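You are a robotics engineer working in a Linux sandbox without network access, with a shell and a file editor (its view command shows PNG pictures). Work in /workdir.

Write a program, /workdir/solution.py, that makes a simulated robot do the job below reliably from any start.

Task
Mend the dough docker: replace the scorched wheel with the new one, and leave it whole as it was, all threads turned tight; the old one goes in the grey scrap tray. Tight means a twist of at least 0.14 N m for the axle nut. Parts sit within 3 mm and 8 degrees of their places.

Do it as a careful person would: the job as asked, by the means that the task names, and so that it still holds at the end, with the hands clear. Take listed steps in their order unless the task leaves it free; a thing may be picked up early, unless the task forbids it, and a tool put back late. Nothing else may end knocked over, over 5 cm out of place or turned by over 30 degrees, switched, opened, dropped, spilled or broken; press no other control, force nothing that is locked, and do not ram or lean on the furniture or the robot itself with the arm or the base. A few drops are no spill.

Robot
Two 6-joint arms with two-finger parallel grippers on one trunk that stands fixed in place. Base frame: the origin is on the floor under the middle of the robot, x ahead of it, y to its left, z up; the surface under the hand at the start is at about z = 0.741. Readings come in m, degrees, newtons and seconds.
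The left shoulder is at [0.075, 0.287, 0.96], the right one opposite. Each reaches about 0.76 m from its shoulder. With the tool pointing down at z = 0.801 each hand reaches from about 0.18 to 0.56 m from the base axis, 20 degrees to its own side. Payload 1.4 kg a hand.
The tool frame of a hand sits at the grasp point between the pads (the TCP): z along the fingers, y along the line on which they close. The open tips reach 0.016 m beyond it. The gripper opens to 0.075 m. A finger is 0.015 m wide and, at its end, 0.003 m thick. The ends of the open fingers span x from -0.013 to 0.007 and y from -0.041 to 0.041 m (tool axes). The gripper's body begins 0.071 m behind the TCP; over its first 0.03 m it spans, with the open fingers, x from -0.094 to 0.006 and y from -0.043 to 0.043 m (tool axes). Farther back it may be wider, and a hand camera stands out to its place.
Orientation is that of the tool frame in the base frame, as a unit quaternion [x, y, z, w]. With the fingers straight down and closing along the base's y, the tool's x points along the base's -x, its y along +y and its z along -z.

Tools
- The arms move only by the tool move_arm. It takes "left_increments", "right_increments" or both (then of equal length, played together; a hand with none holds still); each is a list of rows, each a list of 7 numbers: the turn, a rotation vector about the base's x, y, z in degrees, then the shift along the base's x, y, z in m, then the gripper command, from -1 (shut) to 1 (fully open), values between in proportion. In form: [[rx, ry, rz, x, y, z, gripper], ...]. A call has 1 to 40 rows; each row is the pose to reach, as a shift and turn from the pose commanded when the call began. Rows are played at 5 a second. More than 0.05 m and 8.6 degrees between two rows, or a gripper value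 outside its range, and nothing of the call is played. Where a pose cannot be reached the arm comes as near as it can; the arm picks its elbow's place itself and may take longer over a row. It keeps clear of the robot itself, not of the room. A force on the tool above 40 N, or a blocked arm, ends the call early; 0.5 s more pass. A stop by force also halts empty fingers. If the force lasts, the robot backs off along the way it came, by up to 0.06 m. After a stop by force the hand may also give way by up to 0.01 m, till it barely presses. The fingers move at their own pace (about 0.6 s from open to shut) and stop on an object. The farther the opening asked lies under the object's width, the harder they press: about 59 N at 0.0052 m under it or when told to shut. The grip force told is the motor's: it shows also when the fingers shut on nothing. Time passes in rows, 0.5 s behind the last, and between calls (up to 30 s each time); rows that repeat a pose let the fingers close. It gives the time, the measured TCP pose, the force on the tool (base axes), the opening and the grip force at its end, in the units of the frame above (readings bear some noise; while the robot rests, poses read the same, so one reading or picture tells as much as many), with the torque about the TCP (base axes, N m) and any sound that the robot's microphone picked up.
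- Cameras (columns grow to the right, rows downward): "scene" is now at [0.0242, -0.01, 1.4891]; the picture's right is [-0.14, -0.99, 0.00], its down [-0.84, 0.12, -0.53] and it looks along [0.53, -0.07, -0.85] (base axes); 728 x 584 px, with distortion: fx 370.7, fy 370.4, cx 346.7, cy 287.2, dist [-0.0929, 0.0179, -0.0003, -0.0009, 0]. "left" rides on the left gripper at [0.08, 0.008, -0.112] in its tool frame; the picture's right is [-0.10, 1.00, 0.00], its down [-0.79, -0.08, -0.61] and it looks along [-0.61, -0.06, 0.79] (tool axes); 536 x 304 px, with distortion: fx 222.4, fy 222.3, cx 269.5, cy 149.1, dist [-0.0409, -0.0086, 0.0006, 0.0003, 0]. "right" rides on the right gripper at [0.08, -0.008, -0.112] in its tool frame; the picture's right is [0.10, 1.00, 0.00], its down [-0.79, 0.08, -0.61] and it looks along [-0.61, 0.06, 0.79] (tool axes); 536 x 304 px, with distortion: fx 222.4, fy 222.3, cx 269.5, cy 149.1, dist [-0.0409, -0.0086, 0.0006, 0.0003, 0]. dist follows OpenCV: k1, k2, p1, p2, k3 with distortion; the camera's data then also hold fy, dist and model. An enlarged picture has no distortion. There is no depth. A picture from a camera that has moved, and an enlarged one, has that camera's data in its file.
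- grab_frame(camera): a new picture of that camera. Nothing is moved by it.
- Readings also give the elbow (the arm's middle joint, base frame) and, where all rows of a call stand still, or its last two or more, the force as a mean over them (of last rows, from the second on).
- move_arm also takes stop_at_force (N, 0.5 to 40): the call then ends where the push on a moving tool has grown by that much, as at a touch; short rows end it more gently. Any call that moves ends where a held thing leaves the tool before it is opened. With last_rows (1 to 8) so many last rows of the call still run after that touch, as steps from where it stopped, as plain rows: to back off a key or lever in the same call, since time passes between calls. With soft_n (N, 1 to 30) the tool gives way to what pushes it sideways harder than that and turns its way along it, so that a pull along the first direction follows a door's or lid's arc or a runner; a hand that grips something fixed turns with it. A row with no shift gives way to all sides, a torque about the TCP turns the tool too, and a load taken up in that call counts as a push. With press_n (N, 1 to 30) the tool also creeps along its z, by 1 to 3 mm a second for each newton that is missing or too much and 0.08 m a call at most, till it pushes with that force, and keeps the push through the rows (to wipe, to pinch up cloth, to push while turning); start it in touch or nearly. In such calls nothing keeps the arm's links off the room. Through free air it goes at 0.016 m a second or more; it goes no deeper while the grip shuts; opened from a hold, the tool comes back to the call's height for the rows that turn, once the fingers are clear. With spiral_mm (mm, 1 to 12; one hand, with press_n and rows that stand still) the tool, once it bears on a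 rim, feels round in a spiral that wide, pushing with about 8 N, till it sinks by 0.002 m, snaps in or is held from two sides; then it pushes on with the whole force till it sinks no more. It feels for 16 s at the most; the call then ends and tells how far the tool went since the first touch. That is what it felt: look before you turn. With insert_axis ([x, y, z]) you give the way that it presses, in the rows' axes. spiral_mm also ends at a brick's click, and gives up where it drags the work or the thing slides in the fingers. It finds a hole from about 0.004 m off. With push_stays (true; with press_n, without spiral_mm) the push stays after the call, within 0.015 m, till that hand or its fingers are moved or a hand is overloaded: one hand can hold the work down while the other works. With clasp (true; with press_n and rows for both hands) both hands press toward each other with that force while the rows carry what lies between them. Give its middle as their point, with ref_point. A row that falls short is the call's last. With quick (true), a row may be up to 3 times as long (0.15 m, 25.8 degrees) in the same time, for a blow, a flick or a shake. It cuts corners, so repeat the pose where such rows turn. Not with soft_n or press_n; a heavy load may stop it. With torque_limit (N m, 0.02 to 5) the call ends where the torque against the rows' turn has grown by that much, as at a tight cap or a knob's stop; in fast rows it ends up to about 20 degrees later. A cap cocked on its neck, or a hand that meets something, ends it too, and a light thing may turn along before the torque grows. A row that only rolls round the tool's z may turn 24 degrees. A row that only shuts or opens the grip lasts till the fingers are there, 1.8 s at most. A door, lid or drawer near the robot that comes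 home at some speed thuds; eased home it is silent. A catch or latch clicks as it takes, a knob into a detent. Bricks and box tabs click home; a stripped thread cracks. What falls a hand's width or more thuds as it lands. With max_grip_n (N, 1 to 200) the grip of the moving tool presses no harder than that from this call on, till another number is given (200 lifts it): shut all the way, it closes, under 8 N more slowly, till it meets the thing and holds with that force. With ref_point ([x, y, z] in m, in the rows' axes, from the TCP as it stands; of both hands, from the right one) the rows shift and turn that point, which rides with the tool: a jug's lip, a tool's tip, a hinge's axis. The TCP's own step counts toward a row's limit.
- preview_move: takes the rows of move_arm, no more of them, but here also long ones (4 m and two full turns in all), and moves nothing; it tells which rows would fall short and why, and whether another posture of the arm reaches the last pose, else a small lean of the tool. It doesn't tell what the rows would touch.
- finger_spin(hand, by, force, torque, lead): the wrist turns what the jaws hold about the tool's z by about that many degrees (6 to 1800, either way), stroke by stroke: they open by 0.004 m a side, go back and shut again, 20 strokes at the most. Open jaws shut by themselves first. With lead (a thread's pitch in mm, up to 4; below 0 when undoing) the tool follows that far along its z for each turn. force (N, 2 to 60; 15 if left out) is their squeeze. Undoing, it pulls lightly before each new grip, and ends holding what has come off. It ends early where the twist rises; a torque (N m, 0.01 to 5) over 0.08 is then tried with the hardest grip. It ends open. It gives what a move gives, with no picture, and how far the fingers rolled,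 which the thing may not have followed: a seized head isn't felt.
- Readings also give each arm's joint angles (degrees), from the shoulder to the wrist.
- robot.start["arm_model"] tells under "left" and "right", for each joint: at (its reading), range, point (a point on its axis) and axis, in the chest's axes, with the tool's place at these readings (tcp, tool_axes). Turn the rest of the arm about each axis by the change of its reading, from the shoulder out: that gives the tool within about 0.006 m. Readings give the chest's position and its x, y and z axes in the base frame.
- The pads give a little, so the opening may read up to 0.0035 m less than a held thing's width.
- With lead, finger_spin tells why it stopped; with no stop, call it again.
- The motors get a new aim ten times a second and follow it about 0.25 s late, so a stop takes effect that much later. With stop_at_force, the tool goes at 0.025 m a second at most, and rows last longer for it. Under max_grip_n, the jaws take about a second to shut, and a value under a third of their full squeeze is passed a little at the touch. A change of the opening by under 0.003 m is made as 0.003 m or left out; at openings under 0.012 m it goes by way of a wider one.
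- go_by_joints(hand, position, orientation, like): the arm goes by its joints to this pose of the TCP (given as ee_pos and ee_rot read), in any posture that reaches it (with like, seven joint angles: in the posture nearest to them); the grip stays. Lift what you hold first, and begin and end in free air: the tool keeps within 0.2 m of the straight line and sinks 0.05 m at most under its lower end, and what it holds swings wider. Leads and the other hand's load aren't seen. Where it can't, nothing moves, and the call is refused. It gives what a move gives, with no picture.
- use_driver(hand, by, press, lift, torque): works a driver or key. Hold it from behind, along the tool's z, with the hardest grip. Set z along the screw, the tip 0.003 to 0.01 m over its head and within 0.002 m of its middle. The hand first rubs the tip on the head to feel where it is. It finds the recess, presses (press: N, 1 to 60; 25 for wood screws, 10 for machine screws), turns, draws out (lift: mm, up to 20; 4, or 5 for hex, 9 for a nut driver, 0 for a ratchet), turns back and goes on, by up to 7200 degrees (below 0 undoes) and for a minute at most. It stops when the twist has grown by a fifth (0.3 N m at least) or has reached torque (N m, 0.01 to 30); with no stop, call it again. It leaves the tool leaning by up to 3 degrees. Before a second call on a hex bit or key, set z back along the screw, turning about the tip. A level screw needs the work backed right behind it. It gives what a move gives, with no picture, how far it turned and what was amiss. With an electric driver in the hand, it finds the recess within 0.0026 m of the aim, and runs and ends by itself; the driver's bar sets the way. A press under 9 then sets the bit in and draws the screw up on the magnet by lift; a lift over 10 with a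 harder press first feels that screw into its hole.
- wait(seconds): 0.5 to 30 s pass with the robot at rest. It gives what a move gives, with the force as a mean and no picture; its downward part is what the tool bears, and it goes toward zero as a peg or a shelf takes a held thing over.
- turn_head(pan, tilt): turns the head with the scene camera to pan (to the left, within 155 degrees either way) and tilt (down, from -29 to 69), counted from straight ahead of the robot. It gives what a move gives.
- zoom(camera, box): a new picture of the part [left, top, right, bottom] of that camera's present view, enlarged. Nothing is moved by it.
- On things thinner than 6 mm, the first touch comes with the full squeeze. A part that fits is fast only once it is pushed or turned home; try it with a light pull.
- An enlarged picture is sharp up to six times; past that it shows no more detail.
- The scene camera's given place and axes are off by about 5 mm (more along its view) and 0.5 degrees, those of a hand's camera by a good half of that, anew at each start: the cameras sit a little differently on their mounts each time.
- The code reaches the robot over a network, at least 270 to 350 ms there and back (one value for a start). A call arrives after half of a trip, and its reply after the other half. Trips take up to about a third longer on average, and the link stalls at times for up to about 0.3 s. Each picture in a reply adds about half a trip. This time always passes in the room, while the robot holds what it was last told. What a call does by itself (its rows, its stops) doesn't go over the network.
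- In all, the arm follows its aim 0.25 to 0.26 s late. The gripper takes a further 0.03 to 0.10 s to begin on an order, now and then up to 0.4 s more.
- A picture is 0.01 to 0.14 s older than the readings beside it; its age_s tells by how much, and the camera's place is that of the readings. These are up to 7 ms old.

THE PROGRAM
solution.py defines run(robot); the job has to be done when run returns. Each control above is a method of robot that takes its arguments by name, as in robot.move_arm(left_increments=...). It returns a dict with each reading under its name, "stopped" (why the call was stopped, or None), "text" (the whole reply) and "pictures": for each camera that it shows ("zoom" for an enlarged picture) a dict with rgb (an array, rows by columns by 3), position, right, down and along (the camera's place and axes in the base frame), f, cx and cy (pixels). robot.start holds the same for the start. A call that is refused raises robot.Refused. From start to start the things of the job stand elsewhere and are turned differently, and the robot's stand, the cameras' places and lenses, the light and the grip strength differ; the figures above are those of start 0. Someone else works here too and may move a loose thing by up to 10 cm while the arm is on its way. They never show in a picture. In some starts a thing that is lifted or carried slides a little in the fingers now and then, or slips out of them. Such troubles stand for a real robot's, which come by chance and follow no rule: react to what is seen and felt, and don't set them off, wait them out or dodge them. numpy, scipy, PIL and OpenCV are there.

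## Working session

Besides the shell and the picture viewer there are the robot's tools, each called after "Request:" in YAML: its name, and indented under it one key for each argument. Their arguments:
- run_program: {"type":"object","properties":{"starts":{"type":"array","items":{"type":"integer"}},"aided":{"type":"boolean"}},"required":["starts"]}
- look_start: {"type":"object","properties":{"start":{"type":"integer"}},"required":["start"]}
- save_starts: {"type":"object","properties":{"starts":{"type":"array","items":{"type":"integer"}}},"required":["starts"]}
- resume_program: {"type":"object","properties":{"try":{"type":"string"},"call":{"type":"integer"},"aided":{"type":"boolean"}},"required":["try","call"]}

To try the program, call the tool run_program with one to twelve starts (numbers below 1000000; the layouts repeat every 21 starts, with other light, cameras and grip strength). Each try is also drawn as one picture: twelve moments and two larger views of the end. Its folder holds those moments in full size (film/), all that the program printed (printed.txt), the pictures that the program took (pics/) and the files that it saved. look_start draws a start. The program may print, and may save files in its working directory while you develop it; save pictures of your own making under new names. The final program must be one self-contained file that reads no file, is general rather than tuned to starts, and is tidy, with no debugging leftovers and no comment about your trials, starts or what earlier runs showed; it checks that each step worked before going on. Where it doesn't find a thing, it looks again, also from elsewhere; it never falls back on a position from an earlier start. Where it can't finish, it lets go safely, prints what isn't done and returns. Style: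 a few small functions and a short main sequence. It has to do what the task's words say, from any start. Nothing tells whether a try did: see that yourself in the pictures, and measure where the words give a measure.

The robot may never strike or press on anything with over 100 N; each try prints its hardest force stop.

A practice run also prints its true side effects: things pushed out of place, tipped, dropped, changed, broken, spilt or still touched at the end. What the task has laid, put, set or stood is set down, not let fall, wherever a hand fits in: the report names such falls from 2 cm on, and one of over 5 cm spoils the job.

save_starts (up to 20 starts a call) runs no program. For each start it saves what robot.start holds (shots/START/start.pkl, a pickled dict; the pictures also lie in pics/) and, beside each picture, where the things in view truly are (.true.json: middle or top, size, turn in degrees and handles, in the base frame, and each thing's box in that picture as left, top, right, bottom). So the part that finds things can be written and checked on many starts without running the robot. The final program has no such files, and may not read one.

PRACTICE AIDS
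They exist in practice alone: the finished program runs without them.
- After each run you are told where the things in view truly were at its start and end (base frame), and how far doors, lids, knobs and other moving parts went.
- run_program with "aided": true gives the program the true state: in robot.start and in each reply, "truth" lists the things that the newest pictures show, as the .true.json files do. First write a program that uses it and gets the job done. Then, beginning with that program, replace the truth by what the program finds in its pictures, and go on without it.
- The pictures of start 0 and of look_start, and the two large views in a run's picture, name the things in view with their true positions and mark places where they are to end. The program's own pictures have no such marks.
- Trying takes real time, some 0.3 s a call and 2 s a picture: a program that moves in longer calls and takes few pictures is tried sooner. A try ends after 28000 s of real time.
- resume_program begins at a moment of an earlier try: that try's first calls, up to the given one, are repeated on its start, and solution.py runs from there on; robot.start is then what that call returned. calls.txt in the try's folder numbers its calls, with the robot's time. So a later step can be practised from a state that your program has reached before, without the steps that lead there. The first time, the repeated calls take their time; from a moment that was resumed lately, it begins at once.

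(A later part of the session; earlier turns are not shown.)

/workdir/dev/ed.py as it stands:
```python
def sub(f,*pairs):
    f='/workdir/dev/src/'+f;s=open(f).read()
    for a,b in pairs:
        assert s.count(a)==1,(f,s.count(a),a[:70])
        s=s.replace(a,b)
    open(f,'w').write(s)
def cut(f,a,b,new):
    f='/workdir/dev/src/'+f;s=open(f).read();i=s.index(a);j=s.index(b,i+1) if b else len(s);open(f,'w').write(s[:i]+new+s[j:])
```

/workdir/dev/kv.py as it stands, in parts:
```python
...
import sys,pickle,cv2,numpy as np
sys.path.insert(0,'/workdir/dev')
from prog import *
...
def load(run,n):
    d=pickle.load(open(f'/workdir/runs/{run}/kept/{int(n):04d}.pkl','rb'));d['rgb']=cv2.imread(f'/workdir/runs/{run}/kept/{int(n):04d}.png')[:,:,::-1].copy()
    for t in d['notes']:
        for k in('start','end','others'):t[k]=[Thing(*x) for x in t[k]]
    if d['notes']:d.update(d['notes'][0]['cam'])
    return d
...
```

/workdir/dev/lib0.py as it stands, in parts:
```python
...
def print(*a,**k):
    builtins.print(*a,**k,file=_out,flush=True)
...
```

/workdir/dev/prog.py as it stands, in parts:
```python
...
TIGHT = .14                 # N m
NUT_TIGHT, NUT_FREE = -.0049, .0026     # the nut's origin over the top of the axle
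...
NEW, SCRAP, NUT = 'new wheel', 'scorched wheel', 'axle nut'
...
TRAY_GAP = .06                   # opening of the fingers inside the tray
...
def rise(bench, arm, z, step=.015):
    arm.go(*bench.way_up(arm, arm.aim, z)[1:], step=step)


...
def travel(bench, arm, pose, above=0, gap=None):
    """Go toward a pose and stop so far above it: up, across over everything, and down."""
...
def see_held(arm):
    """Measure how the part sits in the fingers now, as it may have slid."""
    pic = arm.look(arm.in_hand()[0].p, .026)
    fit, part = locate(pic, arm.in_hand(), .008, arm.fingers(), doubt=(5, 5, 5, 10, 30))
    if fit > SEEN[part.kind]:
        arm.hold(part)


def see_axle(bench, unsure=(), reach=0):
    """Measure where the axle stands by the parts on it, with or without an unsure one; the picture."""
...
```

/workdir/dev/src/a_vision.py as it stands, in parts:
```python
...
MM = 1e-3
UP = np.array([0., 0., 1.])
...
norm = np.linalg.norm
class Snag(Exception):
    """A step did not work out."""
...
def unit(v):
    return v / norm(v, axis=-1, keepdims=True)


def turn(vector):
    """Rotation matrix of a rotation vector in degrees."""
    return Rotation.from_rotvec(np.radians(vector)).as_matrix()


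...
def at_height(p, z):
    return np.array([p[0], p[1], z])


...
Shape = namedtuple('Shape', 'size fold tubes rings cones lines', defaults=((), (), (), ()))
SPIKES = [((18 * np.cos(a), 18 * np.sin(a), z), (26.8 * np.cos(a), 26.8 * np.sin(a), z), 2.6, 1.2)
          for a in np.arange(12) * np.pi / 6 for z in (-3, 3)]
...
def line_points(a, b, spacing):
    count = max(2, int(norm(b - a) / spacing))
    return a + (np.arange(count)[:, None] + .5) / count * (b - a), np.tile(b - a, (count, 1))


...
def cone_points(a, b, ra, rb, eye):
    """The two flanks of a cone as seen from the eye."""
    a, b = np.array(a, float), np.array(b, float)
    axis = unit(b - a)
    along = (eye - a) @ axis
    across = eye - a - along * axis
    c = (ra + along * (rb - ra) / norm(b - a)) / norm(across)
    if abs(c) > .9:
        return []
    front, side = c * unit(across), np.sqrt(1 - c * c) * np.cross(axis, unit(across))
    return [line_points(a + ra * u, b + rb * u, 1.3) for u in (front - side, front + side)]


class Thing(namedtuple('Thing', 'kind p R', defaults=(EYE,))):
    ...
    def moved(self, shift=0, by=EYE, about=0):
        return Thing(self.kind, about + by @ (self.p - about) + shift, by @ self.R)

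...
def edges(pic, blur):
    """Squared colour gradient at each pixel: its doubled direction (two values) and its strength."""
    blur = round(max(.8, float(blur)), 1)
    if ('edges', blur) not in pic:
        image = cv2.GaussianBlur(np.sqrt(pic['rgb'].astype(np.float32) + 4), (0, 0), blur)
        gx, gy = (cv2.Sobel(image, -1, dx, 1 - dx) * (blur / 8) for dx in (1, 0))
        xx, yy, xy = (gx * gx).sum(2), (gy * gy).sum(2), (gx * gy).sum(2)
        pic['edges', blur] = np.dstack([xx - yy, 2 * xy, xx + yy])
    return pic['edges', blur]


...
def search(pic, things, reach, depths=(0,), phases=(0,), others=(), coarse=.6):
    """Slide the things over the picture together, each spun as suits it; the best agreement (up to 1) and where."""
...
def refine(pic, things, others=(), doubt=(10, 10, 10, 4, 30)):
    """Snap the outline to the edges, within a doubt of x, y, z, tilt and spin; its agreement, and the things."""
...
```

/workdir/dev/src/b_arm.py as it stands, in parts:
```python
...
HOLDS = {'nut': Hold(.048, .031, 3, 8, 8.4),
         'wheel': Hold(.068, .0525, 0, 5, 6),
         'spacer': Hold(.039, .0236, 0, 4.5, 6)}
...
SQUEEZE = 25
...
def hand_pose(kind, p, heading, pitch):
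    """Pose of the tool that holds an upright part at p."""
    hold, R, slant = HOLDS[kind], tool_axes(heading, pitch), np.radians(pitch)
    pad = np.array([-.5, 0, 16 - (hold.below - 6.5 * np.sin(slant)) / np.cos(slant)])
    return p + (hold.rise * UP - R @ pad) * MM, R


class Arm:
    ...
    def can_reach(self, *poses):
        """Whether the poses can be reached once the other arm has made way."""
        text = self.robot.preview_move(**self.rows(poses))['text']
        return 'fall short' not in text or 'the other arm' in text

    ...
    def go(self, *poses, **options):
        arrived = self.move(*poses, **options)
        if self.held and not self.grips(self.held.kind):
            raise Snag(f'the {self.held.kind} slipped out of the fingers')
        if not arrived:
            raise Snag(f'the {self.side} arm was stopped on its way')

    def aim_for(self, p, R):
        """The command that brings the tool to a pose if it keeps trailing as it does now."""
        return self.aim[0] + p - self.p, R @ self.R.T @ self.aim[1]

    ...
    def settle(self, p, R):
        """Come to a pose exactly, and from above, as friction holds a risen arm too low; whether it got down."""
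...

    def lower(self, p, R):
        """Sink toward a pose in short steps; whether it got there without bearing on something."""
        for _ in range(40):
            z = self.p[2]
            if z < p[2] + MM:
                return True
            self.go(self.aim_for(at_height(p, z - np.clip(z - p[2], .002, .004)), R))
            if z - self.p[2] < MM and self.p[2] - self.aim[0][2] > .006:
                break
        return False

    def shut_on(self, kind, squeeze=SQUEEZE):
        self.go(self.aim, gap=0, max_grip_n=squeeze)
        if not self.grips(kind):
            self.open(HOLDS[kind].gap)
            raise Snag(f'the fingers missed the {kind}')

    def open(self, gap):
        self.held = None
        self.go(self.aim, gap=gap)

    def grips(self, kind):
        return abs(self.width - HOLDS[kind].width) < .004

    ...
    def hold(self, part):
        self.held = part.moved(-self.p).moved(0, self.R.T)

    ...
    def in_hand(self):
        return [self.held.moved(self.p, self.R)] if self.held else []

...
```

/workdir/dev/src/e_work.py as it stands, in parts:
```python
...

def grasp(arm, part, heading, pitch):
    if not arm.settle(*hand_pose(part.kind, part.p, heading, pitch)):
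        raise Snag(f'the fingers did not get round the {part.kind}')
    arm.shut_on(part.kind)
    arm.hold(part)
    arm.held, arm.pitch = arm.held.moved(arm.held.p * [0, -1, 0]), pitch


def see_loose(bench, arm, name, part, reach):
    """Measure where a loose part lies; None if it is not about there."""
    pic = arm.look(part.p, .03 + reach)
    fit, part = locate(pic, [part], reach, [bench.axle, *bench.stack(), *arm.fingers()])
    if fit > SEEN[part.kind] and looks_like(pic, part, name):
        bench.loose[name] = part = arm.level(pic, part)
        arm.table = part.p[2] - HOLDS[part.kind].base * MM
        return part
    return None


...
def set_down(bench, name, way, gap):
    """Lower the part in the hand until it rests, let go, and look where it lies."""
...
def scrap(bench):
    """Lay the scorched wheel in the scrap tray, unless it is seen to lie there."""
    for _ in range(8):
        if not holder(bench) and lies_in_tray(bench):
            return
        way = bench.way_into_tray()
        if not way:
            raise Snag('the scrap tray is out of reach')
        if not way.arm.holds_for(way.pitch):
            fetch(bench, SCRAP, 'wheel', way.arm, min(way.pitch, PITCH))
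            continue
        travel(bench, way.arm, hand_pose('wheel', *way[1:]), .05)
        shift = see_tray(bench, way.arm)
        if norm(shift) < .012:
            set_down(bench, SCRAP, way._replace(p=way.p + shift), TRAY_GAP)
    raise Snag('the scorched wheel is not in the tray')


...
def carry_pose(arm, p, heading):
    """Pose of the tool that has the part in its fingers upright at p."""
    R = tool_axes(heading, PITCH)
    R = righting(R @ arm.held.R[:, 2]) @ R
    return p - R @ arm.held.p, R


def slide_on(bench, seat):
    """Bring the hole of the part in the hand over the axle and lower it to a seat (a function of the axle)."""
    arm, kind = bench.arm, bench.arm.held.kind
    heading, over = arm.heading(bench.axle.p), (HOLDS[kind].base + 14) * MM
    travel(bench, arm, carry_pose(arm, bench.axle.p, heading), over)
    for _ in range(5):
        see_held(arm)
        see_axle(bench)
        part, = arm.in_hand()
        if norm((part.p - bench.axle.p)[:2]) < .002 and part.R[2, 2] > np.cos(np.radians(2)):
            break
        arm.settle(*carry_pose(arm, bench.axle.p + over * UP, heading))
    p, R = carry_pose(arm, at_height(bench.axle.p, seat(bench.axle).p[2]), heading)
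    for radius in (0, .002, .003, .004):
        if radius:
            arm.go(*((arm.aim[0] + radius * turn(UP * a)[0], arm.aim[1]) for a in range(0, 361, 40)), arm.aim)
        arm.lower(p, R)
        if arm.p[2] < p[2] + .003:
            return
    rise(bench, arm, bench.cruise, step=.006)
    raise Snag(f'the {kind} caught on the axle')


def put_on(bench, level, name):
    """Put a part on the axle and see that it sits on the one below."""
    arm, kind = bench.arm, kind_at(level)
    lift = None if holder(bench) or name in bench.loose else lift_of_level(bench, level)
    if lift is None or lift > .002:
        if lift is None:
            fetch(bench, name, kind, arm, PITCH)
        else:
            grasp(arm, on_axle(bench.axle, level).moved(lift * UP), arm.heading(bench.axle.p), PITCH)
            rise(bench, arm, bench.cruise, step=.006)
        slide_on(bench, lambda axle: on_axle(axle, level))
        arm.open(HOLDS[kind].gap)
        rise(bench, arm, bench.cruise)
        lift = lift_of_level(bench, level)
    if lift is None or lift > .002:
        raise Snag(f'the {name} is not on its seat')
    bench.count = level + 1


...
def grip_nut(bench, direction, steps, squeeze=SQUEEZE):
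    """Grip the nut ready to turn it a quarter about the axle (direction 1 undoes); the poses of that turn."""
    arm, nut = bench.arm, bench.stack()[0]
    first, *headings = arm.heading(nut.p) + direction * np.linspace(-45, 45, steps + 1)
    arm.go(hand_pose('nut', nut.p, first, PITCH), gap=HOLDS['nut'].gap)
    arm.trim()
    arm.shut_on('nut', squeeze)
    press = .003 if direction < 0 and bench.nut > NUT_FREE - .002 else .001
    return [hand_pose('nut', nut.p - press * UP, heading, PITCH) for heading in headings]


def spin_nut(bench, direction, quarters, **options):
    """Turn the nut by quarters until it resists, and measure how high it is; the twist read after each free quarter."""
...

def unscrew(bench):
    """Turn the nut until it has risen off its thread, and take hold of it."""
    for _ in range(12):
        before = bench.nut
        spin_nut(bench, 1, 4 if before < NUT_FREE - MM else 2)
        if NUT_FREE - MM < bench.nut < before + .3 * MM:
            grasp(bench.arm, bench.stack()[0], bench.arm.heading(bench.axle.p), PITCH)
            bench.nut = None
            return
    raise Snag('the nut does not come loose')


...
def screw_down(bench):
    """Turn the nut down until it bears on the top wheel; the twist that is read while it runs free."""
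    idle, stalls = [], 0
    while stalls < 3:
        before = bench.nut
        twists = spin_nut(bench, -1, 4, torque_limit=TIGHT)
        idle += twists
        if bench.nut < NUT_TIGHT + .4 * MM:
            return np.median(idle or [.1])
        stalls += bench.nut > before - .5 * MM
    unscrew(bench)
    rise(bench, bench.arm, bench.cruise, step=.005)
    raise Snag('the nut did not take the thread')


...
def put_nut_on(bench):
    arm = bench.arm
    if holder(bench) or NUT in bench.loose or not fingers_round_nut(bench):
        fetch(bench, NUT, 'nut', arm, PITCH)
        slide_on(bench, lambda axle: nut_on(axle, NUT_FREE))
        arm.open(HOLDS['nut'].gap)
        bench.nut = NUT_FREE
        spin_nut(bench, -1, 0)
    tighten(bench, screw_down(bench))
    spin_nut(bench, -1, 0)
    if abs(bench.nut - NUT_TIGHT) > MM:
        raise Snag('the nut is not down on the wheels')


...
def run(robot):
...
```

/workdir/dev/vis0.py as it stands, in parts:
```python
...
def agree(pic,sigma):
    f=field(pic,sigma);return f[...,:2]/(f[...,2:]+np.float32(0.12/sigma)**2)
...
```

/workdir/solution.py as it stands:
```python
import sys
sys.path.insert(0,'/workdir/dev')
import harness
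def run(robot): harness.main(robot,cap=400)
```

```bash
cd /workdir/dev; cp -r src src_028; cat > /tmp/e.py <<'E'
import sys;sys.path.insert(0,'/workdir/dev')
from ed import *
sub('a_vision.py',
 ('"""The two flanks of a cone as seen from the eye."""','"""The two flanks of a cone as seen from the eye, and its tip if it tapers."""'),
 ("    return [line_points(a + ra * u, b + rb * u, 1.3) for u in (front - side, front + side)]",
  """    tip = b - np.sign(along - norm(b - a)) * rb * unit(across)
    flanks = [line_points(a + ra * u, b + rb * u, 1.3) for u in (front - side, front + side)]
    return flanks + [line_points(tip - .3 * side, tip + .3 * side, 1)] * (rb < ra)"""),
 ("(26.8 * np.cos(a), 26.8 * np.sin(a), z)","(26.75 * np.cos(a), 26.75 * np.sin(a), z)"),
 ("""        image = cv2.GaussianBlur(np.sqrt(pic['rgb'].astype(np.float32) + 4), (0, 0), blur)
        gx, gy = (cv2.Sobel(image, -1, dx, 1 - dx) * (blur / 8) for dx in (1, 0))
""","""        image = cv2.GaussianBlur(pic['rgb'].astype(np.float32), (0, 0), blur)
        gain = blur / 16 / np.sqrt(cv2.GaussianBlur(image, (0, 0), 8) + 4)
        gx, gy = (cv2.Sobel(image, -1, dx, 1 - dx) * gain for dx in (1, 0))
"""))
cut('b_arm.py',"    def lower(self","    def open(self",'''    def lower(self, p, R):
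        """Sink toward a pose in short steps; whether it got there without bearing on something."""
        stalled = False
        for _ in range(60):
            z = self.p[2]
            if z < p[2] + MM:
                return True
            if not stalled:
                self.go(self.aim_for(at_height(p, z - np.clip(z - p[2], .002, .004)), R))
            elif z - self.aim[0][2] < .0065:
                self.go((self.aim[0] - .0025 * UP, self.aim[1]))
            else:
                break
            stalled = z - self.p[2] < MM
        self.go((self.aim[0] + .003 * UP, self.aim[1]))
        return False

    def shut_on(self, kind, squeeze=SQUEEZE):
        self.go(self.aim, gap=0, max_grip_n=squeeze)
        return self.grips(kind)

''')
cut('e_work.py',"def grasp(","def see_loose",'''def grasp(arm, part, heading, pitch):
    """Take hold of a part; fingers that miss it may have met what is under it, and try a little higher."""
    for guess in (part, part.moved(.003 * UP)):
        p, R = hand_pose(part.kind, guess.p, heading, pitch)
        if arm.settle(p, R) and arm.shut_on(part.kind):
            arm.hold(guess)
            arm.held, arm.pitch = arm.held.moved(arm.held.p * [0, -1, 0]), pitch
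            return
        arm.open(HOLDS[part.kind].gap)
        arm.go((p + .02 * UP, R), step=.008)
    raise Snag(f'the fingers missed the {part.kind}')


''')
sub('e_work.py',
 ("""        if norm(shift) < .012:
            set_down(bench, SCRAP, way._replace(p=way.p + shift), TRAY_GAP)
""","""        way = way._replace(p=way.p + shift)
        if norm(shift) < .012 and way.arm.can_reach(hand_pose('wheel', *way[1:])):
            set_down(bench, SCRAP, way, TRAY_GAP)
"""),
 ("    arm.shut_on('nut', squeeze)\n","    if not arm.shut_on('nut', squeeze):\n        raise Snag('the fingers missed the nut')\n"),
 ("""        spin_nut(bench, 1, 4 if before < NUT_FREE - MM else 2)
        if NUT_FREE - MM < bench.nut < before + .3 * MM:
""","""        nearly = before > NUT_FREE - MM
        spin_nut(bench, 1, 6 if nearly else 4)
        if nearly and NUT_FREE - MM < bench.nut < before + 1.2 * MM:
"""),
 ("    if abs(bench.nut - NUT_TIGHT) > MM:","    if abs(bench.nut - NUT_TIGHT) > 1.3 * MM:"))
cut('e_work.py',"    idle, stalls = [], 0","    unscrew(bench)\n    rise(bench, bench.arm, bench.cruise, step=.005)\n    raise",'''    idle, stalls = [], 0
    for _ in range(16):
        before = bench.nut
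        twists = spin_nut(bench, -1, 4, torque_limit=TIGHT)
        idle += twists
        stalls = stalls + 1 if len(twists) < 4 or bench.nut > before - .5 * MM else 0
        if bench.nut < NUT_TIGHT + (1.3 if stalls else .4) * MM:
            return np.median(idle or [.1])
        if stalls == 3:
            break
''')
cut('e_work.py',"def slide_on","def put_on",'''def line_up(bench, heading):
    """Bring the part in the hand upright over the axle, looking at both until they agree."""
    arm = bench.arm
    over = (HOLDS[arm.held.kind].base + 14) * MM
    travel(bench, arm, carry_pose(arm, bench.axle.p, heading), over)
    for _ in range(5):
        see_held(arm)
        see_axle(bench)
        part, = arm.in_hand()
        if norm((part.p - bench.axle.p)[:2]) < .002 and part.R[2, 2] > np.cos(np.radians(2)):
            return
        arm.settle(*carry_pose(arm, bench.axle.p + over * UP, heading))


def slide_on(bench, seat):
    """Lower the part in the hand to a seat (a function of the axle); where it catches, stir it and try beside."""
    arm, heading = bench.arm, bench.arm.heading(bench.axle.p)
    for beside in (0, -.002, .002):
        line_up(bench, heading)
        target = at_height(bench.axle.p, seat(bench.axle).p[2]) + turn(UP * heading) @ [beside, 0, 0]
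        p, R = carry_pose(arm, target, heading)
        for radius in (0, .002, .004):
            if radius:
                arm.go(*((arm.aim[0] + radius * turn(UP * a)[0], arm.aim[1]) for a in range(0, 361, 40)), arm.aim)
            arm.lower(p, R)
            if arm.p[2] < p[2] + .003:
                return
        rise(bench, arm, bench.cruise, step=.006)
    raise Snag(f'the {arm.held.kind} caught on the axle')


''')
E
python3 /tmp/e.py && ./mk.sh "cap=400"; cat > t27.py <<'E'
from kv import *
import glob,os,collections
from multiprocessing import Pool
def job(run):
    out=[]
    for f in sorted(glob.glob(f'/workdir/runs/{run}/kept/*.pkl')):
        d=pickle.load(open(f,'rb'))
        if not d['notes']:continue
        p=load(run,d['n'])
        for who in {t['who'] for t in p['notes']}:
            t=max((t for t in p['notes'] if t['who']==who),key=lambda t:t['fit']);p.update(t['cam'])
            if t['fit']<.46 or 'nut' in(t['end'][0].kind,(t['others'] or t['end'])[0].kind) and who in('see_axle','lift_over') and d['n']%3:continue
            s,th=search(p,t['start'],.002,others=t['others'],coarse=1.4 if 'tray' in who else .6)
            fit,th=refine(p,th,t['others'],doubt=(.15,.15,5,4,30) if who=='lift_over' else (10,10,.3,.5,30) if who[0]=='f' else (10,10,10,4,30))
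            out.append(((who,t['end'][0].kind),(s,fit,s-t['score'],fit-t['fit']),f"{run[9:]}:{d['n']}"))
    return out
if __name__=='__main__':
    D=collections.defaultdict(list)
    for o in Pool(2).map(job,[os.path.basename(r) for r in glob.glob('/workdir/runs/028_*')]):
        for k,r,w in o:D[k].append((r,w))
    np.set_printoptions(precision=2)
    for k,v in sorted(D.items()):
        r=np.array([x[0] for x in v]);print(*k,len(r),'score',np.sort(r[:,0])[:3],'fit',np.sort(r[:,1])[:3],v[r[:,1].argmin()][1],'med %.2f'%np.median(r[:,1]),'change',r[:,2:].mean(0))
E
time python3 t27.py
```

```text
calibrate finger 24 score [0.84 0.85 0.86] fit [0.75 0.76 0.78] 53:2 med 0.89 change [-0.00 -0.07]
find_docker wheel 12 score [0.46 0.46 0.48] fit [0.56 0.58 0.58] 50:13 med 0.60 change [ 0.04 -0.02]
find_part nut 1 score [0.79] fit [0.80] 61:544 med 0.80 change [-0.01 -0.01]
find_part wheel 24 score [0.49 0.51 0.51] fit [0.62 0.63 0.63] 41:344 med 0.74 change [-0.02 -0.02]
find_tray tray 22 score [0.83 0.89 0.89] fit [0.75 0.76 0.77] 59:13 med 0.87 change [-0.01  0.01]
lift_over nut 50 score [0.68 0.70 0.74] fit [0.73 0.76 0.77] 45:624 med 0.81 change [ 0.05 -0.00]
lift_over spacer 50 score [0.77 0.77 0.79] fit [0.80 0.81 0.81] 44:209 med 0.88 change [ 0.03 -0.00]
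lift_over wheel 73 score [0.47 0.47 0.49] fit [0.57 0.58 0.60] 44:510 med 0.65 change [-0.02 -0.04]
see_axle nut 2 score [0.39 0.50] fit [0.56 0.58] 46:126 med 0.57 change [-0.06 -0.03]
see_axle spacer 151 score [0.39 0.39 0.42] fit [0.51 0.51 0.51] 44:440 med 0.60 change [-0.05 -0.03]
see_axle wheel 177 score [0.36 0.36 0.37] fit [0.50 0.50 0.50] 44:372 med 0.60 change [-0.04 -0.03]
see_held nut 24 score [0.69 0.69 0.70] fit [0.69 0.69 0.70] 59:509 med 0.75 change [ 0.00 -0.01]
see_held spacer 44 score [0.73 0.74 0.74] fit [0.79 0.80 0.80] 61:398 med 0.84 change [ 0.00 -0.01]
see_held wheel 71 score [0.52 0.54 0.54] fit [0.62 0.62 0.63] 44:416 med 0.73 change [-0.05 -0.02]
see_loose nut 25 score [0.76 0.76 0.76] fit [0.74 0.76 0.76] 61:548 med 0.81 change [-0.01 -0.00]
see_loose spacer 48 score [0.88 0.89 0.89] fit [0.87 0.88 0.89] 61:278 med 0.96 change [-0.00 -0.00]
see_loose wheel 85 score [0.41 0.43 0.44] fit [0.52 0.53 0.54] 45:274 med 0.65 change [-0.07 -0.04]
see_tray tray 18 score [0.61 0.66 0.70] fit [0.64 0.67 0.72] 61:297 med 0.87 change [-0.00  0.03]
real	1m8.163s
user	2m7.418s
sys	0m2.251s
```

```bash
cd /workdir/dev; ls; wc -l src/*; cat build.sh mk.sh
```

```text
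__pycache__
benches.pkl
build.sh
cal.py
e1.py
e2.py
e3.py
e3c.py
e4.py
e5.py
e6.py
ed.py
ev.py
exp1.py
exp2.py
harness.py
kin.py
kv.py
lib0.py
mk.sh
mont.py
prog.py
pv.py
reach.py
res1.py
sh.sh
src
src_021
src_025
src_027
src_028
sv.py
t1.py
t10.py
t11.py
t12.py
t13.py
t14.py
t15.py
t16.py
t17.py
t18.py
t19.py
t2.py
t20.py
t21.py
t22.py
t23.py
t24.py
t25.py
t26.py
t27.py
t3.py
t4.py
t5.py
t6.py
t7.py
t8.py
t9.py
tb.py
util.py
vis0.py
  348 src/a_vision.py
  197 src/b_arm.py
  201 src/c_bench.py
  238 src/d_find.py
  382 src/e_work.py
 1366 total
#!/bin/sh
cd /workdir/dev; cat src/[a-z]_*.py > prog.py
#!/bin/sh
# usage: mk.sh "args for main"
/workdir/dev/build.sh
printf "import sys\nsys.path.insert(0,'/workdir/dev')\nimport harness\ndef run(robot): harness.main(robot,$1)\n" > /workdir/solution.py
cd /workdir/dev; python3 -c "import prog"
```

```bash
cd /workdir/dev; cat src/a_vision.py src/b_arm.py
```

```text
"""Mend the dough docker: strip its axle down to the scorched wheel, put that in the scrap tray,
build the stack up again on the new wheel and tighten the nut.

Things are found by fitting their outlines to the edges in pictures: roughly with the scene
camera, then closely with a hand camera just before they are touched.
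"""
from collections import namedtuple
from itertools import cycle

import cv2
import numpy as np
from scipy.spatial import cKDTree
from scipy.spatial.transform import Rotation

MM = 1e-3
UP = np.array([0., 0., 1.])
EYE = np.eye(3)
norm = np.linalg.norm


class Snag(Exception):
    """A step did not work out."""


# ---------------------------------------------------------------- geometry

def unit(v):
    return v / norm(v, axis=-1, keepdims=True)


def turn(vector):
    """Rotation matrix of a rotation vector in degrees."""
    return Rotation.from_rotvec(np.radians(vector)).as_matrix()


def turn_vector(R):
    return np.degrees(Rotation.from_matrix(R).as_rotvec())


def righting(axis):
    """The shortest turn that sets an axis upright."""
    return Rotation.align_vectors([UP], [axis])[0].as_matrix()


def bearing(v):
    return np.degrees(np.arctan2(v[1], v[0]))


def wrap(angle, period):
    return (angle + period / 2) % period - period / 2


def at_height(p, z):
    return np.array([p[0], p[1], z])


def best(entries):
    return max(entries, key=lambda entry: entry[0])


def grid(xs, ys, z):
    x, y = np.meshgrid(xs, ys, indexing='ij')
    return np.dstack([x, y, np.full(x.shape, z)])


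# ---------------------------------------------------------------- shapes, in mm about each thing's origin

def rectangle(x0, x1, y, z, corner):
    return [line for side in (-y, y) for line in [[(x0 + corner, side, z), (x1 - corner, side, z)]]] + \
           [[(x, corner - y, z), (x, y - corner, z)] for x in (x0, x1)]


# size: radius of a ball that holds it; fold: its symmetry about z; tubes: solid (inner r, outer r, z, z);
# rings: edges (r, z, depth of lobes); cones: (end, end, r, r); lines: straight edges.
Shape = namedtuple('Shape', 'size fold tubes rings cones lines', defaults=((), (), (), ()))
SPIKES = [((18 * np.cos(a), 18 * np.sin(a), z), (26.75 * np.cos(a), 26.75 * np.sin(a), z), 2.6, 1.2)
          for a in np.arange(12) * np.pi / 6 for z in (-3, 3)]
SHAPES = {
    'wheel': Shape(28, 12, [(6, 17.8, -6, 6)], [(17.66, 6, 0), (17.66, -6, 0), (7, 6, 0), (6, 5, 0)],
                   [((0, 0, -6), (0, 0, 6), 17.8, 17.8)] + SPIKES),
    'spacer': Shape(14, 0, [(6, 12.3, -6, 6)], [(12.16, 6, 0), (12.16, -6, 0), (7, 6, 0), (6, 5, 0)],
                    [((0, 0, -6), (0, 0, 6), 12.3, 12.3)]),
    'nut': Shape(18, 10, [(4.5, 14.5, -2.8, 9), (4.5, 8, -8.4, -2.8)],
                 [(5.4, 9, 0), (14.96, 9, .64), (14.96, -2.8, .64), (8, -8.4, 0)],
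                 [((0, 0, -2.8), (0, 0, 9), 15.44, 15.44), ((0, 0, -8.4), (0, 0, -2.8), 8, 8)]),
    'axle': Shape(90, 12, [(-1, 5.3, -150, -13.7), (-1, 3.9, -13.7, 0)], [(3.07, 0, 0), (5.14, -13.7, 0)],
                  [((0, 0, -150), (0, 0, -15), 5.34, 5.34), ((0, 0, -13), (0, 0, -1.5), 3.9, 3.9)]),
    'finger': Shape(45, 0, lines=[[(-21, 0, -4), (-16.9, 0, 3.8), (-5.6, 0, 16), (6, 0, 16), (6, 2.7, 16),
                                   (5.7, 7.3, -9)]]),
    'tray': Shape(95, 2, lines=[line for inset, z in ((1.5, 29), (3.5, 29), (5.5, 1), (7.5, 4))
                                for line in rectangle(inset - 75, 75 - inset, 55 - inset, z, 12)]),
    'jig': Shape(200, 1, cones=[((92, 0, 91), (194, 0, 91), 12.3, 12.3)], lines=rectangle(-48, 199, 39, 11, 4)),
}


def inside(kind, x, y, z):
    """Which of the points lie within a shape."""
    if kind == 'finger':
        back = 16 - z
        return ((y > .3) & (y < 2.4 + .18 * back + .5 * np.maximum(back - 26, 0)) & (back > .3)
                & (x < 5.7) & (x > -5.3 - np.minimum(.92 * back, 4.6 + .55 * back)))
    if kind == 'tray':
        return (abs(np.maximum(abs(x) - 73.2, abs(y) - 53.2) + .15 * (30 - z)) < 1.2) & (abs(z - 15) < 14.5)
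    r = np.hypot(x, y)
    hit = np.zeros(r.shape, bool)
    for inner, outer, low, high in SHAPES[kind].tubes:
        hit |= (r > inner + .2) & (r < outer - .3) & (z > low + .2) & (z < high - .2)
    if kind == 'wheel':
        a = wrap(np.arctan2(y, x), np.pi / 6)
        out = r * np.cos(a)
        hit |= (out > 17) & (out < 26.6) & (np.hypot(r * np.sin(a), abs(z) - 3) < 2.35 - .16 * (out - 18))
    return hit


def line_points(a, b, spacing):
    count = max(2, int(norm(b - a) / spacing))
    return a + (np.arange(count)[:, None] + .5) / count * (b - a), np.tile(b - a, (count, 1))


def ring_points(r, z, lobes):
    a = np.linspace(0, 2 * np.pi, int(r * 5), endpoint=False)[:, None]
    out, round_ = np.hstack([np.cos(a), np.sin(a), 0 * a]), np.hstack([-np.sin(a), np.cos(a), 0 * a])
    radius = r + lobes * np.cos(10 * a)
    return out * radius + z * UP, round_ * radius - out * 10 * lobes * np.sin(10 * a)


def cone_points(a, b, ra, rb, eye):
    """The two flanks of a cone as seen from the eye, and its tip if it tapers."""
    a, b = np.array(a, float), np.array(b, float)
    axis = unit(b - a)
    along = (eye - a) @ axis
    across = eye - a - along * axis
    c = (ra + along * (rb - ra) / norm(b - a)) / norm(across)
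    if abs(c) > .9:
        return []
    front, side = c * unit(across), np.sqrt(1 - c * c) * np.cross(axis, unit(across))
    tip = b - np.sign(along - norm(b - a)) * rb * unit(across)
    flanks = [line_points(a + ra * u, b + rb * u, 1.3) for u in (front - side, front + side)]
    return flanks + [line_points(tip - .3 * side, tip + .3 * side, 1)] * (rb < ra)


class Thing(namedtuple('Thing', 'kind p R', defaults=(EYE,))):
    """A shape at position p with axes R."""

    def moved(self, shift=0, by=EYE, about=0):
        return Thing(self.kind, about + by @ (self.p - about) + shift, by @ self.R)

    def spun(self, angle):
        return Thing(self.kind, self.p, self.R @ turn(UP * angle))

    def outline(self, eye):
        """Points on its edges and their directions."""
        shape = SHAPES[self.kind]
        pieces = [ring_points(*ring) for ring in shape.rings]
        for cone in shape.cones:
            pieces += cone_points(*cone, (eye - self.p) @ self.R / MM)
        for line in map(np.array, shape.lines):
            pieces += [line_points(a, b, shape.size / 70) for a, b in zip(line, line[1:])]
        points, directions = map(np.vstack, zip(*pieces))
        return self.p + points * MM @ self.R.T, unit(directions) @ self.R.T

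    def hides(self, points, eye):
        """Which of the points it hides from the eye."""
        size = SHAPES[self.kind].size
        start, ray = (points - self.p) @ self.R / MM, unit(eye - points) @ self.R
        nearest = -(start * ray).sum(1)
        hit = (norm(start + nearest[:, None] * ray, axis=1) < size) & (nearest > -size)
        t = np.linspace(np.maximum(.7, nearest[hit] - size), np.maximum(1., nearest[hit] + size), 16 + size)
        hit[hit] = inside(self.kind, *np.moveaxis(start[hit] + t[..., None] * ray[hit], -1, 0)).any(0)
        return hit


# ---------------------------------------------------------------- fitting shapes to pictures

def project(pic, points):
    d = points - pic['position']
    depth = np.maximum(d @ pic['along'], 1e-3)
    return np.stack([pic['f'] * (d @ pic['right']) / depth + pic['cx'],
                     pic['f'] * (d @ pic['down']) / depth + pic['cy']], -1)


def in_view(pic, points, margin=3):
    uv = project(pic, points)
    return ((uv > margin) & (uv < np.array(pic['rgb'].shape[1::-1]) - 1 - margin)).all(-1)


def pixels_per_mm(pic, p):
    return pic['f'] * MM / max(.01, (p - pic['position']) @ pic['along'])


def zoom_box(pic, points):
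    """The part of a camera's view that holds the points."""
    uv, size = project(pic, points), np.array(pic['rgb'].shape[1::-1])
    low = np.clip(uv.min(0), 0, size - 40)
    return [int(v) for v in (*low, *np.clip(uv.max(0), low + 40, size))]


def sample(image, uv):
    uv = uv.astype(np.float32)
    return cv2.remap(image, uv[..., 0], uv[..., 1], cv2.INTER_LINEAR)


def edges(pic, blur):
    """Squared colour gradient at each pixel: its doubled direction (two values) and its strength."""
    blur = round(max(.8, float(blur)), 1)
    if ('edges', blur) not in pic:
        image = cv2.GaussianBlur(pic['rgb'].astype(np.float32), (0, 0), blur)
        gain = blur / 16 / np.sqrt(cv2.GaussianBlur(image, (0, 0), 8) + 4)
        gx, gy = (cv2.Sobel(image, -1, dx, 1 - dx) * gain for dx in (1, 0))
        xx, yy, xy = (gx * gx).sum(2), (gy * gy).sum(2), (gx * gy).sum(2)
        pic['edges', blur] = np.dstack([xx - yy, 2 * xy, xx + yy])
    return pic['edges', blur]


def edge_directions(field):
    """The doubled directions alone, of length 1 except where the edges are faint."""
    return field[..., :2] / (field[..., 2:] + np.float32(.12 ** 2))


def visible_outline(pic, things, others=()):
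    """Points on the edges that show, their directions, and which of the things each belongs to."""
    outlines = [thing.outline(pic['position']) for thing in things]
    points, directions = map(np.vstack, zip(*outlines))
    owners = np.repeat(range(len(things)), [len(own) for own, _ in outlines])
    shown = in_view(pic, points)
    for thing in (*things, *others):
        shown[shown] = ~thing.hides(points[shown], pic['position'])
    return points[shown], directions[shown], owners[shown]


def normals(pic, points, directions):
    """Pixels of outline points, the outline's normals there, and these with their angle doubled."""
    uv = project(pic, points)
    ny, nx = (unit(project(pic, points + 1e-4 * directions) - uv) * [1, -1]).T
    return uv, np.c_[nx, ny], np.c_[nx * nx - ny * ny, 2 * nx * ny]


def agreement(field, cells, doubled, n):
    """How well an outline's directions agree with those of a padded field, for each shift by up to n cells."""
    (left, top), (right, bottom) = cells.min(0), cells.max(0) + 1
    template = np.zeros((bottom - top, right - left, 2), np.float32)
    np.add.at(template, (cells[:, 1] - top, cells[:, 0] - left), doubled)
    return cv2.matchTemplate(field[top:bottom + 2 * n, left:right + 2 * n], template, cv2.TM_CCORR)


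def search(pic, things, reach, depths=(0,), phases=(0,), others=(), coarse=.6):
    """Slide the things over the picture together, each spun as suits it; the best agreement (up to 1) and where."""
    middle = things[0].p
    view, scale = unit(middle - pic['position']), pixels_per_mm(pic, middle)
    step = round(max(1, scale * coarse), 1)
    if ('slide', step) not in pic:
        field = edge_directions(edges(pic, scale * coarse * .75))
        pic['slide', step] = cv2.resize(field, None, fx=1 / step, fy=1 / step, interpolation=cv2.INTER_AREA)
    n = int(reach / MM * scale / step)
    field = np.pad(pic['slide', step], ((n, n + 2), (n, n + 2), (0, 0)))
    scores = np.zeros((len(things), len(phases), len(depths), 2 * n + 1, 2 * n + 1), np.float32)
    for a, phase in enumerate(phases):
        points, directions, owners = visible_outline(pic, [thing.spun(phase) for thing in things], others)
        for b, depth in enumerate(depths):
            shown = in_view(pic, points + view * depth)
            uv, _, doubled = normals(pic, points + view * depth, directions)
            cells = np.round((uv + .5) / step - .5).astype(int)
            for owner in set(owners[shown]):
                own = shown & (owners == owner)
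                scores[owner, a, b] = agreement(field, cells[own], doubled[own], n) / max(60, len(points))
    total = scores.max(1).sum(0)
    b, j, i = np.unravel_index(total.argmax(), total.shape)
    slide = ((i - n) * pic['right'] + (j - n) * pic['down']) * step
    shift = view * depths[b] + slide * MM / pixels_per_mm(pic, middle + view * depths[b])
    spins = np.take(phases, scores[:, :, b, j, i].argmax(1))
    return total.max(), [thing.spun(spin).moved(shift) for thing, spin in zip(things, spins)]


def nearest_edges(pic, uv, normal, doubled, width):
    """How far along each normal the nearest edge lies (pixels), and how sure that is."""
    offsets = np.arange(-max(2, width), max(2, width) + .01, .5)
    field = sample(edges(pic, width * .3), uv[:, None] + normal[:, None] * offsets[:, None])
    strength = np.sqrt(np.maximum((field[..., :2] * doubled[:, None]).sum(2), 0))
    before, here, after = strength[:, :-2], strength[:, 1:-1], strength[:, 2:]
    sure = ((here >= before) & (here > after)) * here / (here + .15) * np.exp(-(offsets[1:-1] / offsets[0]) ** 2)
    exact = offsets[1:-1] + .25 * ((before - after) / np.minimum(before - 2 * here + after, -1e-9)).clip(-1, 1)
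    surest = np.arange(len(uv)), sure.argmax(1)
    return exact[surest], sure[surest]


def refine(pic, things, others=(), doubt=(10, 10, 10, 4, 30)):
    """Snap the outline to the edges, within a doubt of x, y, z, tilt and spin; its agreement, and the things."""
    prior = np.diag(np.repeat(doubt, [1, 1, 1, 2, len(things)]) ** -2.)
    gone = np.zeros(len(prior))
    for width in np.array([1.8, 1.2, .8, .5]) * pixels_per_mm(pic, things[0].p):
        for _ in range(8):
            _, middle, axes = things[0]
            points, directions, owners = visible_outline(pic, things, others)
            if len(points) < 20:
                return 0, things
            uv, normal, doubled = normals(pic, points, directions)
            offset, sure = nearest_edges(pic, uv, normal, doubled, width)
            moves = [*(EYE * MM), *(np.radians(np.cross(axis, points - middle)) for axis in axes.T)]
            J = np.stack([((project(pic, points + move / 100) - uv) * normal).sum(1) * 100 for move in moves], 1)
            J = np.c_[J[:, :5], J[:, 5:] * np.eye(len(things))[owners]]
            noise, x = max(.5, .25 * width), np.zeros(len(prior))
            for _ in range(4):
                weight = sure / (1 + ((offset - J @ x) / noise) ** 2) ** 1.5 / (2 * noise) ** 2
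                x = np.linalg.solve(prior + J.T @ (J * weight[:, None]), J.T @ (weight * offset) - prior @ gone)
            gone += x
            things = [thing.spun(spin).moved(x[:3] * MM, turn(axes[:, :2] @ x[3:5]), middle)
                      for thing, spin in zip(things, x[5:])]
            if abs(J @ x).mean() < .02 * width:
                break
    return (edge_directions(sample(edges(pic, width / 2), uv[None])) * doubled).sum() / max(60, len(uv)), things


def phases_of(kind, step=3):
    """Turns about its axis at which to try a shape."""
    fold = SHAPES[kind].fold
    return np.arange(0, 360 / fold, step) if fold else (0,)


def colour(pic, thing, radius, z, others=()):
    """Log of the median colour on a circle (mm) about the thing's axis, taken at the spikes' angles."""
    a = np.arange(12) * np.pi / 6
    points = thing.p + np.vstack([np.c_[r * np.cos(a), r * np.sin(a), 0 * a + z]
                                  for r in (radius - 1, radius, radius + 1)]) * MM @ thing.R.T
    for other in others:
        points = points[~other.hides(points, pic['position'])]
    points = points[in_view(pic, points)]
    if not len(points):
        return np.full(3, np.nan)
    return np.log(np.median(sample(pic['rgb'], project(pic, points)[None])[0], 0) + 4.)


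def sweep(pic, kind, z, others=()):
    """Everything at height z that looks like the shape: (agreement, thing), the best first."""
    spacing, coarse = (.09, 2.5) if kind == 'tray' else (.06, .6)
    found = []
    for seed in grid(np.arange(.2, .81, spacing), np.arange(-.48, .55, spacing), z).reshape(-1, 3):
        thing = Thing(kind, seed)
        for reach, least, cover in ((spacing * .6, .2, ()), (.008, .25, others)):
            if not in_view(pic, thing.p, SHAPES[kind].size * pixels_per_mm(pic, thing.p) / 2):
                break
            score, (thing,) = search(pic, [thing], reach, phases=phases_of(kind, 6), others=cover, coarse=coarse)
            ray = thing.p - pic['position']
            thing = thing.moved(ray * (z - thing.p[2]) / ray[2])
            if score < least:
                break
        else:
            found.append((score, thing))
    return sorted(found, key=lambda entry: -entry[0])


# ---------------------------------------------------------------- an arm and its camera

# How a part is held: the opening to come with and the width it reads when held (m), the height of the
# grip over the part's origin, how far the fingertips reach below the grip, and its underside (mm).
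Hold = namedtuple('Hold', 'gap width rise below base')
HOLDS = {'nut': Hold(.048, .031, 3, 8, 8.4),
         'wheel': Hold(.068, .0525, 0, 5, 6),
         'spacer': Hold(.039, .0236, 0, 4.5, 6)}
OPEN = .075
SQUEEZE = 25
PITCH = 30      # the fingers lean outward by this much: straight down they do not reach the top of the axle
PITCHES = 0, 10, 15, 20, 25, PITCH, 35, 40, 45
AXES = 'right', 'down', 'along'


def tool_axes(heading, pitch):
    """Fingers down, leaning by the pitch toward the heading."""
    return turn(UP * heading) @ turn([0, -pitch, 0]) @ np.diag([-1., 1., -1.])


def hand_pose(kind, p, heading, pitch):
    """Pose of the tool that holds an upright part at p."""
    hold, R, slant = HOLDS[kind], tool_axes(heading, pitch), np.radians(pitch)
    pad = np.array([-.5, 0, 16 - (hold.below - 6.5 * np.sin(slant)) / np.cos(slant)])
    return p + (hold.rise * UP - R @ pad) * MM, R


class Arm:
    """Poses are (position, axes) of the tool: its readings, put right by what the camera has seen."""

    def __init__(self, robot, side):
        self.robot, self.side = robot, side
        self.lean, self.offset, self.mount = EYE, np.zeros(3), None
        self.held = self.pitch = self.table = None
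        self.read(robot.start)
        self.aim, self.gap = (self.p, self.R), OPEN
        pic = robot.start['pictures'][side]
        self.camera = dict(pic, position=(pic['position'] - self.p) @ self.R, **{a: pic[a] @ self.R for a in AXES})
        model, joints = robot.start['arm_model'][side], [0, 1, 3, 4, 5, 6]
        self.model = {key: np.array(model[key], float)[joints] for key in ('at', 'range', 'point', 'axis')}
        self.model['point'] += robot.start['chest position']
        self.shoulder = self.model['point'][0]
        self.model['tool'] = np.add(model['tcp'], robot.start['chest position']), np.transpose(model['tool_axes'])

    def read(self, reply):
        self.p = self.offset + reply[self.side + '_ee_pos']
        self.R = self.lean @ Rotation.from_quat(reply[self.side + '_ee_rot']).as_matrix()
        self.width = reply[self.side + '_width']
        self.torque = reply[self.side + '_moment'][2]

    def heading(self, p):
        return bearing(p - self.offset - self.shoulder)

    def solve(self, ps, Rs):
        """For many poses: by how much the arm falls short of each, and where its joints then are."""
        model, (tcp, tool) = self.model, self.model['tool']
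        angles, Rs = np.tile(model['at'], (len(ps), 1)), self.lean.T @ Rs
        for _ in range(25):
            R, shift, points, axes = np.tile(EYE, (len(ps), 1, 1)), self.offset, [], []
            for point, axis, angle in zip(model['point'], unit(model['axis']), (angles - model['at']).T):
                points.append(R @ point + shift)
                axes.append(R @ axis)
                R = R @ turn(np.outer(angle, axis))
                shift = points[-1] - R @ point
            points, axes, end = np.stack(points, 1), np.stack(axes, 1), R @ tcp + shift
            error = np.c_[ps - end, .2 * np.radians(turn_vector(Rs @ (R @ tool).swapaxes(1, 2)))]
            J = np.concatenate([np.cross(axes, end[:, None] - points), .2 * axes], 2)
            step = np.degrees(J @ np.linalg.solve(J.swapaxes(1, 2) @ J + 1e-4 * np.eye(6), error[..., None]))[..., 0]
            step *= 25 / np.maximum(25, abs(step).max(1, keepdims=True))
            angles = np.clip(angles + step, *(model['range'] + [4, -4]).T)
        return norm(error, axis=1), points

    def rows(self, poses):
        p0, R0 = self.aim
        rows = [[*turn_vector(R @ R0.T) @ self.lean, *(p - p0), self.gap / OPEN * 2 - 1] for p, R in poses]
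        return {self.side + '_increments': np.array(rows).tolist()}

    def can_reach(self, *poses):
        """Whether the poses can be reached once the other arm has made way."""
        text = self.robot.preview_move(**self.rows(poses))['text']
        return 'fall short' not in text or 'the other arm' in text

    def move(self, *poses, gap=None, step=.025, angle=8, **options):
        """Go straight through the poses; whether the arm got to the last."""
        self.gap = self.gap if gap is None else gap
        path = [self.aim]
        for p, R in poses:
            p0, R0 = path[-1]
            rotation = turn_vector(R @ R0.T)
            count = int(max(norm(p - p0) / step, norm(rotation) / angle) + .999) or 1
            path += [(p0 + t * (p - p0), turn(t * rotation) @ R0) for t in np.arange(1, count + 1) / count]
        for first in range(1, len(path), 40):
            reply = self.robot.move_arm(**self.rows(path[first:first + 40]), **options)
            self.read(reply)
            self.aim = path[first:first + 40][-1]
            if reply['stopped'] or 'out of reach' in reply['text']:
                self.aim = self.p, self.R
                return False
        return True

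    def go(self, *poses, **options):
        arrived = self.move(*poses, **options)
        if self.held and not self.grips(self.held.kind):
            raise Snag(f'the {self.held.kind} slipped out of the fingers')
        if not arrived:
            raise Snag(f'the {self.side} arm was stopped on its way')

    def aim_for(self, p, R):
        """The command that brings the tool to a pose if it keeps trailing as it does now."""
        return self.aim[0] + p - self.p, R @ self.R.T @ self.aim[1]

    def trim(self):
        """At rest in free air: take over whatever the tool is off its command beyond the usual friction."""
        self.aim = self.p + np.clip(self.aim[0] - self.p, -1.5 * MM, 1.5 * MM), self.aim[1]

    def settle(self, p, R):
        """Come to a pose exactly, and from above, as friction holds a risen arm too low; whether it got down."""
        if self.p[2] > p[2] + .012:
            self.go((p + .006 * UP, R), step=.008)
        self.lower(p, R)
        for _ in range(2):
            if norm((p - self.p)[:2]) > MM:
                self.go(self.aim_for(at_height(p, self.p[2]), R))
        return self.p[2] < p[2] + .003

    def lower(self, p, R):
        """Sink toward a pose in short steps; whether it got there without bearing on something."""
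        stalled = False
        for _ in range(60):
            z = self.p[2]
            if z < p[2] + MM:
                return True
            if not stalled:
                self.go(self.aim_for(at_height(p, z - np.clip(z - p[2], .002, .004)), R))
            elif z - self.aim[0][2] < .0065:
                self.go((self.aim[0] - .0025 * UP, self.aim[1]))
            else:
                break
            stalled = z - self.p[2] < MM
        self.go((self.aim[0] + .003 * UP, self.aim[1]))
        return False

    def shut_on(self, kind, squeeze=SQUEEZE):
        self.go(self.aim, gap=0, max_grip_n=squeeze)
        return self.grips(kind)

    def open(self, gap):
        self.held = None
        self.go(self.aim, gap=gap)

    def grips(self, kind):
        return abs(self.width - HOLDS[kind].width) < .004

    def fingers(self):
        return [Thing('finger', self.p + self.R[:, 1] * side * self.width / 2, self.R * [1, side, 1])
                for side in (1, -1)]

    def hold(self, part):
        self.held = part.moved(-self.p).moved(0, self.R.T)

    def holds_for(self, pitch):
        return self.held is not None and self.pitch == min(pitch, PITCH)

    def in_hand(self):
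        return [self.held.moved(self.p, self.R)] if self.held else []

    def look(self, middle, radius):
        """An enlarged picture of a ball, with the camera's place put right."""
        lens = self.camera['position'] - (0 if self.mount is None else self.mount)
        view = dict(self.camera, position=self.p + self.R @ lens, **{a: self.R @ self.camera[a] for a in AXES})
        box = zoom_box(view, middle + radius * np.array([view['right'], view['down']]).sum(0) * [[1], [-1]])
        pic = self.robot.zoom(camera=self.side, box=box)['pictures']['zoom']
        self.p = self.offset + pic['position'] - self.lean.T @ self.R @ self.camera['position']
        return dict(pic, position=self.p + self.R @ lens, **{a: self.lean @ pic[a] for a in AXES})

    def calibrate(self):
        """Find from the open fingers in its picture where the camera really sits."""
        pic = self.look(self.p, .032)
        _, fingers = search(pic, self.fingers(), .012, np.arange(-10, 11, 2) * MM)
        fit, fingers = refine(pic, fingers, doubt=(10, 10, 10, .01, .01))
        if fit > .7:
            self.mount = (fingers[0].p - self.fingers()[0].p) @ self.R

    def shift(self, by):
        """Correct the tool's position."""
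        self.offset, self.p, self.aim = self.offset + by, self.p + by, (self.aim[0] + by, self.aim[1])

    def level(self, pic, thing):
        """Correct the tool's axes, and the picture's, by a thing known to stand upright; the thing, corrected."""
        tilt = turn_vector(righting(thing.R[:, 2]) @ self.lean) * [1, 1, 0]
        lean = turn(tilt * 8 / max(8, norm(tilt)))
        by = lean @ self.lean.T
        self.lean, self.R, self.aim = lean, by @ self.R, (self.aim[0], by @ self.aim[1])
        pic.update(position=self.p + by @ (pic['position'] - self.p), **{a: by @ pic[a] for a in AXES})
        return thing.moved(0, by, self.p)
```

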